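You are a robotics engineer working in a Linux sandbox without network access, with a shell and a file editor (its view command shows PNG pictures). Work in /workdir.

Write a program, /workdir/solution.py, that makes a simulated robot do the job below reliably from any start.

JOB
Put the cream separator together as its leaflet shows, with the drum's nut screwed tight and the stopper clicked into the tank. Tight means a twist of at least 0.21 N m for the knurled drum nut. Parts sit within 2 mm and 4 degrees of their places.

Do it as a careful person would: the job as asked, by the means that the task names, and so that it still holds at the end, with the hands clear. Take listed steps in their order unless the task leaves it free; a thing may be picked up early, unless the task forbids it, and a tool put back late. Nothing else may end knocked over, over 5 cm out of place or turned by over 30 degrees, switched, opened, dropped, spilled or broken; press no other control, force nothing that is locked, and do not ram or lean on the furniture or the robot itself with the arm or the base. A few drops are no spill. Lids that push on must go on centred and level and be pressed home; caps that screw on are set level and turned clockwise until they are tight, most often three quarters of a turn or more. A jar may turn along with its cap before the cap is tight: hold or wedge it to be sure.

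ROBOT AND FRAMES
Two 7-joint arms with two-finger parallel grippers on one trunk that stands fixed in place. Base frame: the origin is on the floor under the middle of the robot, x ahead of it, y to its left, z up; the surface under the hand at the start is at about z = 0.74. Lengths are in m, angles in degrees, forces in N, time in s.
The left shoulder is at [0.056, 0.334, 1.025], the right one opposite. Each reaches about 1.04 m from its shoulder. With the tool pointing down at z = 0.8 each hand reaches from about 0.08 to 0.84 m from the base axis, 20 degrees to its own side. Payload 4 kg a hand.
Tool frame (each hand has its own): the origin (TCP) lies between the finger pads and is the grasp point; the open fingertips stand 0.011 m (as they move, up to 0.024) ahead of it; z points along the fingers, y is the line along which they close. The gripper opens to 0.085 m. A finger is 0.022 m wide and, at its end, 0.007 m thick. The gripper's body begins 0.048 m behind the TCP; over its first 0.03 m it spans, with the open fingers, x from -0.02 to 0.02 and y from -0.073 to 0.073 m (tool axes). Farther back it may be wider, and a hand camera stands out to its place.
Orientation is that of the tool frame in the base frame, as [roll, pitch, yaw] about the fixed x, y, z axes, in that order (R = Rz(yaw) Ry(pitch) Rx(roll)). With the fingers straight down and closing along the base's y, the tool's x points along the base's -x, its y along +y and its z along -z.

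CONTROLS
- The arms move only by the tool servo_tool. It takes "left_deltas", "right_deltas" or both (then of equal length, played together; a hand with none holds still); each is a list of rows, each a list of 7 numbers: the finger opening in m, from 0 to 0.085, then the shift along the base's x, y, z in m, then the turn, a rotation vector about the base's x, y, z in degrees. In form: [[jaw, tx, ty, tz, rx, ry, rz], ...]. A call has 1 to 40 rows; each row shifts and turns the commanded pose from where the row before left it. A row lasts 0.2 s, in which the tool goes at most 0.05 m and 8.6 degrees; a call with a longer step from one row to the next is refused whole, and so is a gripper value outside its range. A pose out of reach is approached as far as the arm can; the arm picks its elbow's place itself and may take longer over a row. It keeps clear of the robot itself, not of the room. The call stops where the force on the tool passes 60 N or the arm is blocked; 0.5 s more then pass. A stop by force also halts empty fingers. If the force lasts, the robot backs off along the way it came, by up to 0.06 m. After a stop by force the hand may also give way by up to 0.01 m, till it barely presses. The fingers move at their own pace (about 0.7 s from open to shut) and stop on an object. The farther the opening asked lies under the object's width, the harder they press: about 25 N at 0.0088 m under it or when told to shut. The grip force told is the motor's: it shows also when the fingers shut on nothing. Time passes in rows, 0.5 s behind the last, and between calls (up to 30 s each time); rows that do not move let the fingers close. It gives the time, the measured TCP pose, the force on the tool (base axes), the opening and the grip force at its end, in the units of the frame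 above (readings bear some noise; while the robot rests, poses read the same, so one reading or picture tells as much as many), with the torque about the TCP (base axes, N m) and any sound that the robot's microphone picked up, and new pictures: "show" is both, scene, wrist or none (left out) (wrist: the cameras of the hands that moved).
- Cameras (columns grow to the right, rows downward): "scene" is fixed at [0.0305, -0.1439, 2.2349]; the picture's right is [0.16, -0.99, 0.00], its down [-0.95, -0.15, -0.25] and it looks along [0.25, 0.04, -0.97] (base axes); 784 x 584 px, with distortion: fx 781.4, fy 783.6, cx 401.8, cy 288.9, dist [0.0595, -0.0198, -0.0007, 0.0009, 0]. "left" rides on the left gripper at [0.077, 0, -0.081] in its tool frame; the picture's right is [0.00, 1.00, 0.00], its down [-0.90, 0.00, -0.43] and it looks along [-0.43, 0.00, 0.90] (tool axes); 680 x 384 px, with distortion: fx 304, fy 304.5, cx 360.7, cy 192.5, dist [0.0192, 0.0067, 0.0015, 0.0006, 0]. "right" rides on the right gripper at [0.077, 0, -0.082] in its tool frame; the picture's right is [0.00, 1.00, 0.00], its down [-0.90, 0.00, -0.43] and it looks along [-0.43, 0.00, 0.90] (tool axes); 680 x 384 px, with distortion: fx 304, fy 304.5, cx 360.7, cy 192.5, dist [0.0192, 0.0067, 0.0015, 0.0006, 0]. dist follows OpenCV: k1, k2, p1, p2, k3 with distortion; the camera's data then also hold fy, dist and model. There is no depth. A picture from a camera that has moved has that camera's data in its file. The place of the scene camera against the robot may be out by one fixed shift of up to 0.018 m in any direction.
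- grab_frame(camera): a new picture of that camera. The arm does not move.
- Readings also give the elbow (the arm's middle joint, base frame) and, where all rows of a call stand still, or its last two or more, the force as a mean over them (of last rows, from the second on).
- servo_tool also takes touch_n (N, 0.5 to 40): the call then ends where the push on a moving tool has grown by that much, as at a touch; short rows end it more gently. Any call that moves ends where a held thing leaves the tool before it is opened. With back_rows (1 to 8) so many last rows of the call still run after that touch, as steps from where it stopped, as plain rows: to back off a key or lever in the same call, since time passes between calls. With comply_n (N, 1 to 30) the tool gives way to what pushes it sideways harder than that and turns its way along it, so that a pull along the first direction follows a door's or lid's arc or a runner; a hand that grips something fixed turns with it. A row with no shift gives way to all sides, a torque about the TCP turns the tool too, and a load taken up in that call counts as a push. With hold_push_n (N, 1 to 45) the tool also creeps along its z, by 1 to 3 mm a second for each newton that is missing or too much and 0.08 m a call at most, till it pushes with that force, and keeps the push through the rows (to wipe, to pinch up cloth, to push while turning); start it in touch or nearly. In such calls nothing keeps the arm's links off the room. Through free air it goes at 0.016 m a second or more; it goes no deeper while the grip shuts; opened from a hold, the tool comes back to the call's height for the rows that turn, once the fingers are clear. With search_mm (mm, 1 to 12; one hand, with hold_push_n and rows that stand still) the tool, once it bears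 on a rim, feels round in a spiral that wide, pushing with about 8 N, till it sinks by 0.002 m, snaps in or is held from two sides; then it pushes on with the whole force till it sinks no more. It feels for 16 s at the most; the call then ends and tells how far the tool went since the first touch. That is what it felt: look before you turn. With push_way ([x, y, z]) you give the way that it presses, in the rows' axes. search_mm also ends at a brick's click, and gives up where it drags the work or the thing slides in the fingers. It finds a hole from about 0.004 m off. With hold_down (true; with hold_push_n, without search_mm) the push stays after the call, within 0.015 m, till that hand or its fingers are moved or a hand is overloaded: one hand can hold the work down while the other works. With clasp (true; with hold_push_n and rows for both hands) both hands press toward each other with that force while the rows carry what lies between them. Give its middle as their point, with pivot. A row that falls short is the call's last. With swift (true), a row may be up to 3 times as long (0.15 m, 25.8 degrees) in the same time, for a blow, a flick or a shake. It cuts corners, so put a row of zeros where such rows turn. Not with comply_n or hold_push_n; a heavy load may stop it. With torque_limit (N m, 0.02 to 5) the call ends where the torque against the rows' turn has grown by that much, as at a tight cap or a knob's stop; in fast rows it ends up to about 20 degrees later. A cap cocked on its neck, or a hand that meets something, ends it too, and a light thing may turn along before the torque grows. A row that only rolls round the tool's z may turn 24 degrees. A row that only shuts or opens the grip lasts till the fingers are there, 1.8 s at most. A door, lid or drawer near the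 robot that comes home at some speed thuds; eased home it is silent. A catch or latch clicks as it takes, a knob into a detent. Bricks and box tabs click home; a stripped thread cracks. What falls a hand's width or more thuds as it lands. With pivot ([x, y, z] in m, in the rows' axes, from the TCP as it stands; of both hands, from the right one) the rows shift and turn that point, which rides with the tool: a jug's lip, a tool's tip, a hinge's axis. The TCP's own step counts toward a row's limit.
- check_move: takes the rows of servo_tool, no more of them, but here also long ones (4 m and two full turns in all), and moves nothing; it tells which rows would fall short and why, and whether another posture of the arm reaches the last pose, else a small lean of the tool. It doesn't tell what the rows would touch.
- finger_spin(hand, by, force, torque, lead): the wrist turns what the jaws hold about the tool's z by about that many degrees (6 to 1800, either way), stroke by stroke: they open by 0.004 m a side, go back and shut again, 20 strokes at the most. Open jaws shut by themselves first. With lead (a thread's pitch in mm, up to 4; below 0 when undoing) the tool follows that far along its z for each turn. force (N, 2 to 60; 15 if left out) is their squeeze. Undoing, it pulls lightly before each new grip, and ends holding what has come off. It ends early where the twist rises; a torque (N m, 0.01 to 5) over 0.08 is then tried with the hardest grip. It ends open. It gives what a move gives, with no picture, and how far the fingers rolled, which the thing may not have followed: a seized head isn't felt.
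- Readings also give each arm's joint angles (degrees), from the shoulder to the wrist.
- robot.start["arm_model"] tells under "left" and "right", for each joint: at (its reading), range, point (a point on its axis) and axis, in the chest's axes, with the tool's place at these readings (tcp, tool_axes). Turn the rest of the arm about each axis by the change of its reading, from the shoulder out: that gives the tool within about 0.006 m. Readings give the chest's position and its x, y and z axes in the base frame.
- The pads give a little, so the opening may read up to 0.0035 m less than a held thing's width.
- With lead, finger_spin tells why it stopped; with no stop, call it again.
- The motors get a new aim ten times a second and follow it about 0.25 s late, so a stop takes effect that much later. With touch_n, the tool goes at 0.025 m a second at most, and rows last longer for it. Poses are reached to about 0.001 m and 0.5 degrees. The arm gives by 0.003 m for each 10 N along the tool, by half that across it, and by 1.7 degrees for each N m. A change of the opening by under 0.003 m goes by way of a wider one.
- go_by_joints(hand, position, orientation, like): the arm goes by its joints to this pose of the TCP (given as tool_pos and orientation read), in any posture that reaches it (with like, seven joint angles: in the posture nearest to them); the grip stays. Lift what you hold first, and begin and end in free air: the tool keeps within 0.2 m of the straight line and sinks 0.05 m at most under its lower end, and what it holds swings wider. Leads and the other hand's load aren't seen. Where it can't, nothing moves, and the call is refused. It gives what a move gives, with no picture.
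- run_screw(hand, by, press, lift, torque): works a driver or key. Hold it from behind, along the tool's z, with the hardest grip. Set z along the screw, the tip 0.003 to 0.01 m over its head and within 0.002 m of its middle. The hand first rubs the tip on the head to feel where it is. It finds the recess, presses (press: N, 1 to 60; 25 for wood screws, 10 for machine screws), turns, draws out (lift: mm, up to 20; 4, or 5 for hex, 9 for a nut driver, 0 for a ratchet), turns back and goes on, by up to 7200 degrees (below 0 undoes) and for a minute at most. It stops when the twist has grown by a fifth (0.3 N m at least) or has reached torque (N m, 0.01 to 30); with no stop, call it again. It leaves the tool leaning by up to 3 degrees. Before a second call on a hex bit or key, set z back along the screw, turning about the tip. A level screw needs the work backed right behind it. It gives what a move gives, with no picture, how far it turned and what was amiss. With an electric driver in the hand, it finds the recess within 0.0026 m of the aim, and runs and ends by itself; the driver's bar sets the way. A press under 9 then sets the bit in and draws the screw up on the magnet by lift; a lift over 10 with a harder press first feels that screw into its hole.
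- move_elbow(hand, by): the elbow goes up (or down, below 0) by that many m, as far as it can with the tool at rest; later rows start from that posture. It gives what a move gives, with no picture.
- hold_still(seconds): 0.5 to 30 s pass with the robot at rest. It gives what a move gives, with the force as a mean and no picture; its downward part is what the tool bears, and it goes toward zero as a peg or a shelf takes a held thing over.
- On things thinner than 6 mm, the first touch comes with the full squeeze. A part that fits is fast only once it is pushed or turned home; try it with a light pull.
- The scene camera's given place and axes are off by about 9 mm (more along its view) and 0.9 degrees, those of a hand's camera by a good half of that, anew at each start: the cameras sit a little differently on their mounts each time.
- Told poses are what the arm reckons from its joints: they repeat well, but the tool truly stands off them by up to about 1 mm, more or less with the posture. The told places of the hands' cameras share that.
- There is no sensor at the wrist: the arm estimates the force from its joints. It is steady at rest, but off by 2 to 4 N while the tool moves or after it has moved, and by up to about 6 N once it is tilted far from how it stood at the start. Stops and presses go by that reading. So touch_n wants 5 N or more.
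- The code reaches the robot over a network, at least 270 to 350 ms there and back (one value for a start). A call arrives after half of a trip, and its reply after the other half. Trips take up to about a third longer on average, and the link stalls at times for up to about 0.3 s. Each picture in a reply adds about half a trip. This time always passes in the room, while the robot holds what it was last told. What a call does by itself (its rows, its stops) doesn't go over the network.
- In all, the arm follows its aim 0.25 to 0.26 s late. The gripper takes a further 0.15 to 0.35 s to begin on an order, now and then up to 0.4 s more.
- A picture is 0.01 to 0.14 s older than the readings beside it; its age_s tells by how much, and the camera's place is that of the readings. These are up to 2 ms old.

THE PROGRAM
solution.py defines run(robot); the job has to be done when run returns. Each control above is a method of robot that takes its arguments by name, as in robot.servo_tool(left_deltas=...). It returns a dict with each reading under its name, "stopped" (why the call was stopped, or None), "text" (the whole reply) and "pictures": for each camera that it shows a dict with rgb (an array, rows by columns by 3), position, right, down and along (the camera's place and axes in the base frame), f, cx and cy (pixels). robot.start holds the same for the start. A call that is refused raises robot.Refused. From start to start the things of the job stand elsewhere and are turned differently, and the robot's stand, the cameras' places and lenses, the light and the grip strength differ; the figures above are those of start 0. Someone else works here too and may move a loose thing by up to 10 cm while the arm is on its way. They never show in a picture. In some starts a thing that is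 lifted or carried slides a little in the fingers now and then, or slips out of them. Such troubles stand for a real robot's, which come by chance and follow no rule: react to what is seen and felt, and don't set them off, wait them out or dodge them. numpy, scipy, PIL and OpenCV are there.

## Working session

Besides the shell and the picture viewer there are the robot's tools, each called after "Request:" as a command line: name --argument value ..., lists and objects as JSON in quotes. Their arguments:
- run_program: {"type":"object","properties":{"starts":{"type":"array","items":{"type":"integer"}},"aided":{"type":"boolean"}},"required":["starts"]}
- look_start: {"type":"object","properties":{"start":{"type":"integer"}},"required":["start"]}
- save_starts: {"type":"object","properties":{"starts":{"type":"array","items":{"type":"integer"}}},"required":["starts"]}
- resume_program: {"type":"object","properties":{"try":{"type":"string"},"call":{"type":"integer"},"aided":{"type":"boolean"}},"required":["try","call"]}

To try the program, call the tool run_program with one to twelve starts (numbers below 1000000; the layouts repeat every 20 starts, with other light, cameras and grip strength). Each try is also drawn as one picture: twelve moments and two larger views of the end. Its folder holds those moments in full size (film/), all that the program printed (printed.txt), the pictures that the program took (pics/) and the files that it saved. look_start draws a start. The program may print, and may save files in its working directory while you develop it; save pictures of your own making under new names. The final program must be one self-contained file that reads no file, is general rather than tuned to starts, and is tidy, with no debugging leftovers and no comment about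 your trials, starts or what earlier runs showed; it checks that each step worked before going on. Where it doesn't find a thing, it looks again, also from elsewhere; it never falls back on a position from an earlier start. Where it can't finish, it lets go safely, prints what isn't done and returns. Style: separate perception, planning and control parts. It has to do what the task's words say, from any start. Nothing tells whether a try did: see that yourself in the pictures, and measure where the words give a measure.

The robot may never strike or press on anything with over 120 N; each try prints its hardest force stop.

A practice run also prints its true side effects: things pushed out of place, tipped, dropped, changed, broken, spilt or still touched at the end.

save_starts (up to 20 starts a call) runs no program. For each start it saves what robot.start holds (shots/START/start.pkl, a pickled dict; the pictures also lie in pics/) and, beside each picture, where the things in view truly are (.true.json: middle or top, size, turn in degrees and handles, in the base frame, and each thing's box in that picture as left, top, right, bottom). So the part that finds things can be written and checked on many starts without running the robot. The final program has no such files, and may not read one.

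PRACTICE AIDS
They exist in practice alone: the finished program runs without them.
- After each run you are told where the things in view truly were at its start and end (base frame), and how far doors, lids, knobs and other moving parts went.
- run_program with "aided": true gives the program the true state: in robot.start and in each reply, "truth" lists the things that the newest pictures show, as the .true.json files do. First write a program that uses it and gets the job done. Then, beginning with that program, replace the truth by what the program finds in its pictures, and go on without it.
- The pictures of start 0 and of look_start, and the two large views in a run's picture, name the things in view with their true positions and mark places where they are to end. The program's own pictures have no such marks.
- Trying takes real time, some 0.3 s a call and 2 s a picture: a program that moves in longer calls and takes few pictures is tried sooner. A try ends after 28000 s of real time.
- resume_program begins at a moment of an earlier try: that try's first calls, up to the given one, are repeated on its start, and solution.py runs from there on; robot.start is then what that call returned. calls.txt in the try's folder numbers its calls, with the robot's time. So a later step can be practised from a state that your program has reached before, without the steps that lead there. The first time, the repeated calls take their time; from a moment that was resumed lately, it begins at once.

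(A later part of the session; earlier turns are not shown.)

View /workdir/v/m.png

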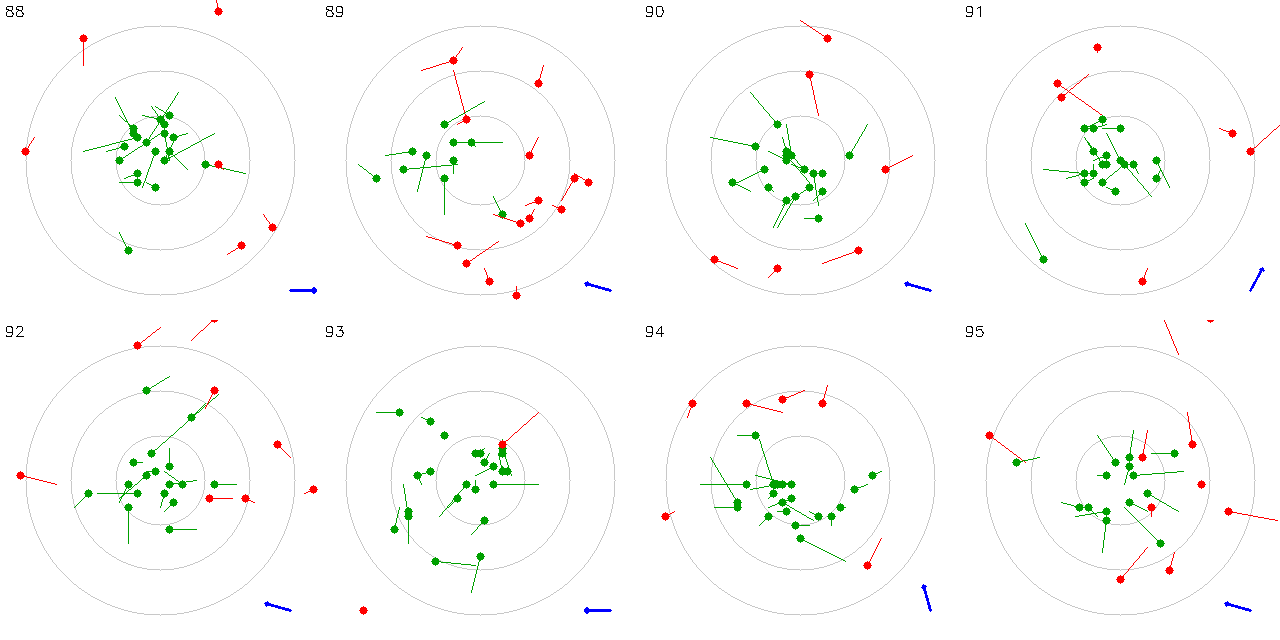

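```bash
cd /workdir; sed -n '/STEP 12/,/STEP 13/p' runs/022_start90/log.txt | cut -c1-210 | sed -e 's/  */ /g' -e 's/stopped in row \([0-9]*\) ([a-z]* hand): the force on the tool changed.*/T\1/' -e 's/ err.*//' ; grep -B3 -A6 "slid in" runs/022_start92/log.txt | cut -c1-170| sed -e 's/  */ /g' -e 's/stopped in row \([0-9]*\) ([a-z]* hand): the force on the tool changed.*/T\1/'; grep -h "find_set_down.*milk tank" runs/01[89]*/log.txt runs/022*/log.txt | sed -e 's/.*milk tank//' -e 's/  */ /g'
```

```text
 52 195 === STEP 12 float chamber cpu68
 52 195 choose float chamber left cost1.2 lean-25 yaw165>195 to[484. 10.4 901. ] tt0
 53 200 go_by_joints left {} [ 476.3 16.8 1028. ] w85.1 
 53 200 PRINT float chamber: there is no clear way for the hand; trying again
 54 203 jaw 20 w20.4 [ 476.4 16.9 1027.7] f [ 0.2 -1.2 2.3]
 58 219 find_fallen v31,32,33 float chamber [ 329.4 -406.2 739.6] tilt0.5 yaw137.5 m0.83
 60 228 go_by_joints left {} [ 299.1 -323.7 913.4] w85.1 
 62 235 measure v34,35 float chamber [ 328.9 -406.9 740.1] tilt0.4 yaw0.0 m0.75
 62 235 choose float chamber left cost1.0 lean-25 yaw165>195 to[484. 10.4 901. ] tt0
 63 238 refind v36 float chamber [ 328.5 -406.8 740.3] tilt0.4 yaw0.0 m0.75
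 71 251 jaw 0 w5.6 [ 339.5 -347.7 782. ] f [-0.1 -1.5 -1. ]
 72 253 find_held v37 float chamber [ 327.7 -406.9 802.5] tilt0.9 yaw-0.0 m0.69
 73 257 go_by_joints left {} [ 339.3 -346.8 842.1] w5.6 
 73 257 PRINT float chamber: there is no clear way for the hand; trying again
 75 264 servo_tool left {'touch_n': 6} [ 339. -347.4 782.1] w5.6 T19
 76 266 jaw 20 w20.0 [ 339. -347.4 782. ] f [0.6 0.7 0.5]
 80 279 find_fallen v38,39 float chamber [ 328.4 -406.1 739.4] tilt0.4 yaw-0.0 m0.83
 83 291 measure v40,41,42 float chamber [ 328. -405.2 740.4] tilt0.1 yaw0.0 m0.84
 83 291 choose float chamber left cost1.2 lean-25 yaw180>195 to[484. 10.4 901. ] tt0
 84 294 go_by_joints left {} [ 297.8 -323.3 913.1] w85.1 
 84 294 PRINT float chamber: there is no clear way for the hand; trying again
 85 296 jaw 20 w20.0 [ 297.8 -323.3 913.1] f [ 0.8 -0.5 0.8]
 89 306 find_fallen v43,44 float chamber [ 328.4 -405.5 739.5] tilt0.1 yaw-170.1 m0.83
 92 322 measure v45,46,47 float chamber [ 328.5 -405.5 740.3] tilt0.3 yaw0.0 m0.85
 92 322 choose float chamber left cost1.3 lean-25 yaw165>195 to[484. 10.4 901. ] tt0
 93 327 go_by_joints left {} [ 297.6 -323.4 913.5] w85.1 
 94 329 PRINT float chamber: the hand was stopped on its way; trying again
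 95 330 jaw 20 w20.0 [ 208.2 -331.2 926.1] f [-1.4 0.2 -1.4]
 99 343 find_fallen v48,49,50 float chamber [ 328.6 -405.8 739.8] tilt0.6 yaw137.5 m0.84
102 359 measure v51,52 float chamber [ 328.2 -405.8 740.4] tilt0.4 yaw0.0 m0.82
102 359 choose float chamber left cost1.2 lean25 yaw0>15 to[484. 10.4 901. ] tt0
103 363 PRINT float chamber: the hand was stopped on its way; trying again
104 364 jaw 20 w20.4 [ 160.8 -302.4 923.5] f [ 1.4 1.4 -1.7]
108 377 find_fallen v53,54,55 float chamber [ 328.7 -406.3 739.3] tilt0.7 yaw137.5 m0.80
114 396 go_by_joints right {} [ 313.5 -402.3 935.8] w85.1 
116 403 measure v56,57,58,59 float chamber [ 327.6 -405.1 740.7] tilt0.2 yaw0.0 m0.82
116 403 choose float chamber right cost0.9 lean0 yaw-90>-15 to[484. 10.4 901. ] tt0
117 410 refind v60 float chamber [ 327.8 -404.7 740.6] tilt0.2 yaw0.0 m0.82
123 420 jaw 0 w4.8 [ 387.8 -404.5 784.3] f [ 0.7 -2.4 -0.5]
124 422 find_held v61 float chamber [ 328.5 -404.7 799.9] tilt0.3 yaw-0.0 m0.78
125 428 find_held v62 float chamber [483.3 10.5 957.3] tilt0.2 yaw75.0 m0.72
126 430 find_held v63 float chamber [483.8 10.3 927.9] tilt0.2 yaw74.9 m0.71
128 435 servo_tool right {'touch_n': 6} [499.2 67.6 945.1] w4.8 T12
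128 435 lower True from [ 0.4 0.2 27.4] to [ 0.7 0.1 -0.4] q3 -30
129 437 jaw 20 w20.0 [499.1 67.6 945.1] f [ 0. -0.2 1.2]
130 439 find_set_down v64 float chamber [484. 10.1 901.1] tilt0.1 yaw75.2 m0.75
130 439 === STEP 13 float cpu103
 25 110 jaw 0 w4.3 [ 275.8 -106.8 790.5] f [-0.1 0.4 -0.8]
 26 113 find_held v20 blue spout [ 306.5 -157.2 800.3] tilt0.1 yaw-88.0 m0.75 err[-1.3 0.2 0.3] ttilt0 yerr0.0 dhand[0.5 0.8 0.2] w4.3
 27 124 find_held v21 blue spout [483.9 8.9 934.6] tilt2.0 yaw139.2 m0.74 err[ 0.2 -0.8 0.5] ttilt2 yerr1.2 dhand[-1.6 1.3 12.2] w4.1
 27 124 PRINT blue spout: it has slid in the fingers; trying again
 29 138 servo_tool left {'touch_n': 6} [ 275.7 -105.7 800.2] w3.5 T15
 30 140 jaw 20 w20.0 [ 275.8 -105.7 800.1] f [-0.4 0.8 1.4]
 34 154 find_fallen v22,23,24 blue spout [ 307.6 -156.2 740.7] tilt0.2 yaw-85.0 m0.87 err[-0.4 -0.5 0.7] ttilt0 yerr-0.0 cpu66
 36 165 go_by_joints left {} [ 298.1 -137.6 1005. ] w84.7 
 38 174 measure v25,26,27 blue spout [ 307.4 -156.1 740.4] tilt0.2 yaw-85.7 m0.87 err[-0.6 -0.5 0.4] ttilt0 yerr-0.7 bot740.2051585013784
 38 174 choose blue spout left cost0.9 lean-0 yaw139>-0 to[484.4 9.9 828. ] tt0
 [634.2 -39.3 937.2] tilt0.3 yaw44.8 m0.74 err[0. 0.5 0.2] ttilt0 d[0.6 0.4 0.2] ok
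 [635.1 10.4 937.3] tilt0.3 yaw45.0 m0.77 err[0.8 0.4 0.3] ttilt0 d[0.7 0.1 0.3] ok
 [484.2 11. 937.1] tilt0.1 yaw44.9 m0.67 err[1.2 1. 0.1] ttilt0 d[0. 0.5 0.1] ok
 [533.4 10.5 937.1] tilt0.1 yaw44.8 m0.77 err[0.4 0.4 0.1] ttilt0 d[-0.5 0.5 0.1] ok
 [484. 10.7 937.4] tilt0.3 yaw29.8 m0.77 err[-1.2 -0.3 0.4] ttilt0 d[0.7 0.5 0.4] ok
 [585. 10.3 937.5] tilt0.1 yaw44.8 m0.75 err[-0.1 0.3 0.5] ttilt0 d[ 1.6 -0.3 0.5] ok
 [485.9 9.5 937.3] tilt0.3 yaw30.1 m0.76 err[ 0.6 -0.5 0.3] ttilt0 d[1.6 0.3 0.3] ok
 [633.6 11. 937. ] tilt0.1 yaw29.9 m0.23 err[ 5.5 4. 67. ] ttilt4 d[-0.1 0.7 0. ] ok
 [629.1 9.1 931.1] tilt0.4 yaw29.9 m0.35 err[ 1.4 2.2 61.1] ttilt4 d[-4.6 -1.2 -5.9] BAD
 [635.6 11.7 937.1] tilt0.4 yaw14.9 m0.76 err[0.3 1.5 0.1] ttilt0 d[1.2 0.8 0.1] ok
 [583.8 10.4 937.5] tilt0.3 yaw45.0 m0.73 err[0.6 0.2 0.5] ttilt0 d[-0.4 0.3 0.5] ok
 [583.4 -38.8 937.3] tilt0.3 yaw45.0 m0.76 err[-0.8 -0. 0.3] ttilt0 d[0.5 0.5 0.3] ok
 [634.3 -40. 937.1] tilt0.1 yaw45.0 m0.75 err[0.2 0. 0.1] ttilt0 d[ 0.5 -0.2 0.1] ok
 [634.9 11.3 937.3] tilt0.2 yaw44.9 m0.76 err[-0.2 1.3 0.3] ttilt0 d[1.1 0.4 0.3] ok
 [483.5 9.9 937.2] tilt0.1 yaw60.2 m0.76 err[-0.6 -0. 0.2] ttilt0 d[-0.1 -0.3 0.2] ok
 [534.4 10.3 937.2] tilt0.1 yaw44.9 m0.75 err[0.4 0.4 0.2] ttilt0 d[ 0.7 -0. 0.2] ok
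 [485.3 10.1 937.1] tilt0.1 yaw29.9 m0.79 err[1.1 0.1 0.1] ttilt0 d[ 0.2 -0.2 0.1] ok
 [584.1 11. 937.1] tilt0.3 yaw44.9 m0.74 err[ 1. -0.2 0.1] ttilt0 d[-0.2 0.7 0.1] ok
 [485.7 10.9 937.3] tilt0.3 yaw29.9 m0.71 err[ 0.5 -0.1 0.3] ttilt0 d[1.4 1. 0.3] ok
 [532.8 10. 937. ] tilt0.1 yaw45.0 m0.75 err[-0.3 1. 0. ] ttilt0 d[-0.9 -0.3 0. ] ok
```

```bash
cd /workdir; ls; wc -l src/*.py; cat src/00_head.py src/10_parts.py src/20_view.py
```

```text
__pycache__
dev
pics
runs
shots
solution.py
src
start0
v
   77 src/00_head.py
  127 src/10_parts.py
  127 src/20_view.py
  136 src/30_fit.py
   75 src/40_find.py
  183 src/42_scan.py
   54 src/44_track.py
  105 src/46_fallen.py
  111 src/50_kin.py
   98 src/55_world.py
  325 src/60_plan.py
   33 src/65_views.py
  100 src/70_arm.py
  377 src/80_job.py
 1928 total
"""Puts the cream separator together in the order of its leaflet.

Perception matches turned-part models to the edges and colours in the hand cameras' pictures,
planning picks arm, grasp and path from the arm model and the things found, and control
carries the steps out and checks each of them.
"""
from contextlib import suppress
from dataclasses import dataclass, field, replace
from functools import cache
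from itertools import islice, product

import cv2
import numpy as np
from scipy.spatial.transform import Rotation

MM = 0.001
TABLE = 0.74
UP = np.array([0.0, 0.0, 1.0])
DOWN = np.diag([-1.0, 1.0, -1.0])
UNMOVED = np.zeros((1, 3))
SIDES = ("left", "right")


def turn(axis, degrees):
    return Rotation.from_euler(axis, degrees, degrees=True).as_matrix()


def rotvec_matrix(v):
    """Rotation matrices (..., 3, 3) of rotation vectors (..., 3) in radians."""
    v = np.asarray(v, float)
    return Rotation.from_rotvec(v.reshape(-1, 3)).as_matrix().reshape(v.shape[:-1] + (3, 3))


def heading(degrees):
    a = np.radians(degrees)
    return np.stack([np.cos(a), np.sin(a), np.zeros_like(a)], -1)


def azimuth(v):
    return np.degrees(np.arctan2(v[..., 1], v[..., 0]))


def wrap(degrees):
    return (degrees + 180) % 360 - 180


def unit(v):
    return v / (np.linalg.norm(v, axis=-1, keepdims=True) + 1e-12)


def angle_between(a, b):
    """Degrees between two unit vectors."""
    return np.degrees(np.arccos(np.clip(a @ b, -1, 1)))


def level_distance(a, b):
    return np.linalg.norm((a - b)[..., :2], axis=-1)


def at_height(p, z):
    return np.array([p[0], p[1], z])


def box_corners(low, high):
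    return np.array(list(product(*zip(low, high))), float)


def box_gap(points, low, high):
    """How far the points are from a box; below 0 inside it."""
    out = np.maximum(low - points, points - high)
    return np.linalg.norm(np.maximum(out, 0), axis=-1) + np.minimum(out.max(-1), 0)


def grid(half_width, step, heights=(0.0,)):
    ticks = np.arange(-round(half_width / step), round(half_width / step) + 1) * step
    return np.stack(np.meshgrid(ticks, ticks, heights, indexing="ij"), -1).reshape(-1, 3)


# ----------------------------------------------------------------------------------------------
# The parts
# ----------------------------------------------------------------------------------------------

class Shape:
    """A turned part, given by its section in mm: (radius, height) corners, clockwise from the top.

    The `shown` corners make the edges of the standing part; those `under` it close the section.
    `lines` are straight edges, and `blocks` boxes, of what stands out from the turned body.
    """

    def __init__(self, name, paint, shown, under=(), lines=(), blocks=()):
        self.name, self.paint = name, paint
        self.section = np.array([*shown, *under], float) * MM
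        self.circles = self.section[:len(shown)]
        self.lines = np.reshape(lines, (-1, 2, 3)) * MM
        self.blocks = np.reshape(blocks, (-1, 2, 3)) * MM
        self.radius, self.height = self.section.max(0)
        self.span = np.linalg.norm([(self.radius, 0, 0), *self.blocks.reshape(-1, 3)] - self.height / 2 * UP, axis=1).max()
        self.sides = np.roll(self.section, -1, 0) - self.section
        self.normals = unit(self.sides[:, ::-1] * [-1, 1])
        self.skin, self.skin_normals = self.spread(400)

    def spread(self, count):
        """Points spread evenly over the turned surface, and their normals."""
        fine = (self.section[:, None] + np.linspace(0.01, 0.99, 50)[:, None] * self.sides[:, None]).reshape(-1, 2)
        area = np.cumsum(fine[:, 0] * np.repeat(np.linalg.norm(self.sides, axis=1), 50))
        picks, ways = np.searchsorted(area, (np.arange(count) + 0.5) / count * area[-1]), heading(137.5 * np.arange(count))
        return tuple(rz[:, :1] * ways + rz[:, 1:] * UP for rz in (fine[picks], self.normals[picks // 50]))


def channel(half_width):
    """Edges and box of a spout's open channel, which points along the part's x."""
    lines = [[(64, s * y, 24.2), (132, s * y, 19.4)] for s in (-1, 1) for y in (half_width, half_width - 3)]
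    return dict(lines=lines, blocks=[[(60, -half_width, 4), (133, half_width, 24)]])


HOUSING = Shape("housing", "blue", [(58, 75), (58, 95), (62, 95)], [(62, 70), (78, 6), (78, 0), (0, 0), (0, 75)],
                lines=[[(s * a[0], a[1], 5), (s * b[0], b[1], 5)] for s in (-1, 1)
                       for a, b in [((80, -11.8), (100, -11.8)), ((80, 11.8), (100, 11.8)), ((100, -10), (100, 10))]],
                blocks=[[(76, -11.8, 0), (100, 11.8, 8)], [(-100, -11.8, 0), (-76, 11.8, 8)]])
BASE = Shape("drum base", "grey", [(6.1, 88.6), (8.1, 86.4), (8, 32), (13.7, 27.9), (23.1, 19), (29.1, 18.5),
                                   (30.2, 13.9), (37.4, 14.4), (37, 0)], [(0, 0), (0, 88.6)])
RING = Shape("sealing ring", "red", [(31.1, 1.3), (30.9, 4.9), (36.4, 4.1), (36.1, 1.9)], [(33.5, 0)])
DISC = Shape("cone disc", "grey", [(8.9, 11.8), (8.8, 14.3), (15.1, 14.9), (29.3, 2.3), (28.9, 0.6)], [(27, 0), (14, 12)])
PARTING = Shape("parting disc", "grey", [(8.6, 32.8), (11.8, 32.9), (11.9, 15.1), (14.9, 14.8), (29.3, 2.3), (28.9, 0.7)],
                [(27, 0), (14, 12), (8.6, 12)])
HOOD = Shape("drum hood", "grey", [(8.8, 56.6), (17.5, 56.8), (17.6, 41.4), (36.9, 25.1), (36.6, 0.3)],
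             [(34, 0), (34, 23), (15, 40), (15, 53), (8.8, 53)])
NUT = Shape("drum nut", "yellow", [(8.4, 0), (8.2, 13), (14.7, 12.8), (14.7, 0.8)])
BLUE = Shape("blue spout", "blue", [(39.6, 8), (39.5, 24), (42.8, 24), (42.5, 11), (58, 11.5), (57.8, 42), (62.1, 42),
                                    (62.1, 8)], [(57, 8), (57, 0), (54, 0), (54, 8)], **channel(16))
YELLOW = Shape("yellow spout", "yellow", [(28.6, 8), (28.5, 24), (31.8, 24), (31.5, 11), (58, 11.5), (57.8, 45),
                                          (62.1, 45), (62.1, 8)], [(57, 8), (57, 0), (54, 0), (54, 8)], **channel(11))
CHAMBER = Shape("float chamber", "grey", [(24, 11), (23.8, 21.6), (27.2, 21.7), (27, 11), (58, 11.5), (57.8, 43),
                                          (62.2, 43), (62.2, 8)], [(57, 8), (57, 0), (0, 0), (0, 11)])
FLOAT = Shape("float", "red", [(7, 27.2), (7, 13.5), (22, 12.3), (22, 2.5)], [(20, 0), (0, 0), (0, 27.2)])
TANK = Shape("milk tank", "grey", [(5.6, 22), (5.6, 11), (57.8, 11), (86.8, 45.5), (86.8, 100), (90.2, 100), (90.2, 44)],
             [(60, 8), (57, 8), (57, 0), (0, 0), (0, 22)])
STOPPER = Shape("stopper", "black", [(10, 115.5), (9.7, 99), (4.8, 96), (4.8, 21), (16, 13.8), (15.8, 1.2)],
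                [(14, 0), (0, 0), (0, 115.5)])
PEG = Shape("peg", "wood", [(7, 34), (7, 26), (11.5, 26), (11.5, 0)], [(0, 0), (0, 34)])


@dataclass(eq=False)
class Body:
    """A shape at a pose: `p` is the middle of its foot and `R` its axes."""
    shape: Shape
    p: np.ndarray
    R: np.ndarray = field(default_factory=lambda: np.eye(3))
    match: float = 0.0

    @property
    def tilt(self):
        return angle_between(self.R[:, 2], UP)

    @property
    def yaw(self):
        return azimuth(self.R[:, 0])

    @property
    def middle(self):
        return self.p + self.R[:, 2] * self.shape.height / 2

    @property
    def bottom(self):
        """The height of its lowest point."""
        return self.p[2] + (self.shape.section @ [-np.hypot(*self.R[:2, 2]), self.R[2, 2]]).min()

    @property
    def skin(self):
        """Points on what faces up; the sides mirror the table's colour."""
        upper = self.shape.skin[self.shape.skin_normals @ self.R[2] > 0.4]
        return self.world(upper[::max(1, len(upper) // 40)])

    @property
    def hulls(self):
        """Sets of points whose convex hulls make up the body, with a small margin."""
        turned = (self.shape.section[:, None, :1] + 2 * MM) * heading(np.arange(0, 360, 15)) + self.shape.section[:, None, 1:] * UP
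        return [self.world(points) for points in (turned.reshape(-1, 3), *(box_corners(*block) for block in self.shape.blocks))]

    def world(self, points):
        return points @ self.R.T + self.p

    def local(self, points):
        return (points - self.p) @ self.R

    def moved(self, step):
        """The body shifted by step[:3] and turned about its foot by the rotation vector step[3:]."""
        return replace(self, p=self.p + step[:3], R=rotvec_matrix(step[3:]) @ self.R)

    def gap(self, points):
        """How far the points are from the body; below 0 inside it."""
        shape, local = self.shape, self.local(points)
        offset = np.stack([np.hypot(local[:, 0], local[:, 1]), local[:, 2]], -1)[:, None] - shape.section
        share = np.clip((offset * shape.sides).sum(-1) / (shape.sides ** 2).sum(-1), 0, 1)
        gap = np.linalg.norm(offset - share[..., None] * shape.sides, axis=-1).min(1)
        beside = (offset[..., 1] > 0) != (offset[..., 1] > shape.sides[:, 1])
        inside = (beside & ((offset * shape.normals).sum(-1) * shape.sides[:, 1] > 0)).sum(1) % 2
        return np.min([np.where(inside, -gap, gap), *(box_gap(local, *block) for block in shape.blocks)], 0)


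def finger_tip(jaw):
    """How far the fingertips stand ahead of the TCP at this opening."""
    return np.sqrt(0.0571 ** 2 - (jaw / 2 - 0.005) ** 2) - 0.0325


# ----------------------------------------------------------------------------------------------
# Perception: pictures
# ----------------------------------------------------------------------------------------------

CAMERA_PLACE = np.array([0.077, 0.0, -0.0812])
EDGE_WAYS = 8


@dataclass
class Camera:
    """What is learnt about a hand camera: its mount's error (shift, turn) and the hue it gives the table."""
    mount: np.ndarray = field(default_factory=lambda: np.zeros(6))
    table_hue: np.ndarray = field(default_factory=lambda: np.array([0.19, -0.235]))


def finger_hulls(jaw):
    """Convex pieces, in the tool frame, that cover the fingers at this opening."""
    half, tip = jaw / 2, finger_tip(jaw)
    pad = box_corners((-0.011, half, tip - 0.038), (0.011, half + 0.008, tip))
    heel = box_corners((-0.014, half + 0.002, tip - 0.052), (0.014, half + 0.017, tip - 0.036))
    knuckle = box_corners((-0.014, half + 0.012, tip - 0.062), (0.014, half + 0.032, tip - 0.046))
    root = box_corners((-0.02, 0.004, -0.082), (0.02, 0.062, -0.07))
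    link = box_corners((-0.02, half + 0.001, tip - 0.052), (0.02, half + 0.014, tip - 0.04))
    pieces = [np.vstack([pad, heel]), np.vstack([heel, knuckle]), np.vstack([link, knuckle, root])]
    return [piece * [1, side, 1] for piece in pieces for side in (-1, 1)]


class View:
    """An undistorted hand camera picture with its pose, edges and colours."""

    def __init__(self, picture, camera, tool_p, tool_R, jaw):
        self.camera, self.tool_p, self.tool_R, self.jaw = camera, tool_p, tool_R, jaw
        self.axes = Rotation.from_matrix(np.array([picture[k] for k in ("right", "down", "along")]).T).as_matrix()
        self.focal = np.array([picture["f"], picture.get("fy", picture["f"])])
        self.centre = np.array([picture["cx"], picture["cy"]])
        K = np.array([[self.focal[0], 0, self.centre[0]], [0, self.focal[1], self.centre[1]], [0, 0, 1]])
        self.size = np.array(picture["rgb"].shape[1::-1])
        maps = cv2.initUndistortRectifyMap(K, np.array(picture.get("dist", np.zeros(5))), None, K,
                                           tuple(self.size), cv2.CV_32FC1)
        self.rgb = cv2.remap(picture["rgb"], *maps, cv2.INTER_CUBIC, borderMode=cv2.BORDER_REPLICATE)
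        self.framed = cv2.remap(np.ones(self.size[::-1], np.uint8), *maps, cv2.INTER_NEAREST)
        self.smooth = cv2.GaussianBlur(np.log(self.rgb + np.float32(25)), (0, 0), 0.7)
        self.hue = self.smooth[..., ::2] - self.smooth[..., 1:2]
        self.edges = self.edge_maps()
        self.update()

    def update(self):
        """Takes over what is known of the camera by now."""
        self.R, self.eye = self.pose(self.camera.mount)
        free = self.framed.copy()
        for hull in finger_hulls(self.jaw):
            pixels = self.project(hull @ self.tool_R.T + self.tool_p)
            cv2.fillConvexPoly(free, cv2.convexHull(pixels.astype(np.int32)), 0)
        self.free = cv2.erode(free, np.ones((9, 9)), borderValue=0).astype(bool)
        self.paint = self.paints()

    def pose(self, mount):
        return self.axes @ rotvec_matrix(mount[3:]), self.tool_p + self.tool_R @ (CAMERA_PLACE + mount[:3])

    def project(self, points, mount=None):
        R, eye = (self.R, self.eye) if mount is None else self.pose(mount)
        seen = (points - eye) @ R
        return seen[..., :2] / np.maximum(seen[..., 2:], 0.005) * self.focal + self.centre

    def spots(self, points, shifts=None):
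        """Flat indices of the points' pixels, a row for each shift; what is out of the picture lands on its border."""
        seen = np.float32((points - self.eye) @ self.R)
        x, y, z = seen.T if shifts is None else np.float32(shifts @ self.R).T[:, :, None] + seen.T[:, None]
        z = np.maximum(z, 0.005)
        column, row = (np.clip(a / z * float(f) + float(c + 0.5), 0, int(n - 1)).astype(np.int32)
                       for a, f, c, n in zip((x, y), self.focal, self.centre, self.size))
        return row * int(self.size[0]) + column

    def sees(self, points):
        return self.free.take(self.spots(points))

    def on_table(self):
        """Where each pixel's ray meets the table's plane."""
        pixels = np.dstack(np.meshgrid(*map(np.arange, self.size)))
        rays = np.dstack([(pixels - self.centre) / self.focal, np.ones(self.size[::-1])]) @ self.R.T
        return self.eye + rays * (TABLE - self.eye[2]) / np.minimum(rays[..., 2:], -0.01)

    def across(self, points, tangents):
        """Pixels of edge points, and the edges' normals in the picture."""
        pixels = self.project(points)
        along = unit(self.project(points + 1e-4 * tangents) - pixels)
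        return pixels, along[:, ::-1] * [1, -1]

    def edge_maps(self):
        """For each direction, how clearly (0 to 255) an edge with that normal passes each pixel."""
        gx, gy = (cv2.Sobel(self.smooth, -1, *d, scale=1 / 8) for d in ((1, 0), (0, 1)))
        xx, xy, yy = (cv2.transform(a * b, np.ones((1, 3))) for a, b in ((gx, gx), (gx, gy), (gy, gy)))
        maps = []
        for a in np.arange(EDGE_WAYS) * np.pi / EDGE_WAYS:
            aligned = ((xx - yy) * float(np.cos(2 * a)) + 2 * xy * float(np.sin(2 * a))) / (xx + yy + 1e-9)
            strength = np.sqrt(xx + yy) * np.maximum(aligned, 0) ** 2
            maps.append((255 * strength / (strength + 0.04)).astype(np.uint8))
        return np.array(maps)

    def find_edges(self, pixels, normals, reach):
        """The offset along each normal to the likeliest edge within reach, and that edge's weight."""
        steps = np.arange(-reach - 1.5, reach + 1.51, 0.5)
        line = (pixels[:, None] + steps[:, None] * normals[:, None]).astype(np.float32)
        tangent = (normals[:, None, ::-1] * [1, -1]).astype(np.float32)
        profile = sum(cv2.remap(self.smooth, line + s * tangent, None, cv2.INTER_LINEAR) for s in (-1, 0, 1)) / 3
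        slope = np.linalg.norm(profile[:, 2:] - profile[:, :-2], axis=2)
        before, here, after = slope[:, :-2], slope[:, 1:-1], slope[:, 2:]
        offsets = steps[2:-2] + 0.25 * (before - after) / np.minimum(before - 2 * here + after, -1e-6)
        clear = np.where((here >= before) & (here > after), here ** 2 / (here ** 2 + 0.03 ** 2), 0)
        best = np.argmax(clear * here ** 0.3 * np.exp(-(steps[2:-2] / reach) ** 2), 1)
        rows = np.arange(len(pixels))
        return np.clip(offsets[rows, best], -reach - 1, reach + 1), clear[rows, best]

    def paints(self):
        """Masks of the pixels that show each paint; hues count from the table's."""
        red, blue = np.moveaxis(self.hue - self.camera.table_hue, -1, 0)
        light = self.smooth.mean(-1)
        neutral = (red > -0.3) & (red < -0.085) & (blue > 0.12)
        glare = self.rgb[..., :2].min(-1) > 243
        masks = {"blue": (red < -0.26) & (blue > 0.28), "red": red > 0.17, "yellow": (blue < -0.13) | glare,
                 "grey": neutral, "black": neutral & (light < np.median(light[self.free]) - 0.25),
                 "wood": np.hypot(red, blue) < 0.1}
        return {name: mask & self.free for name, mask in masks.items()}

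    def shows(self, paint, points):
        return self.paint[paint].take(self.spots(points))
```

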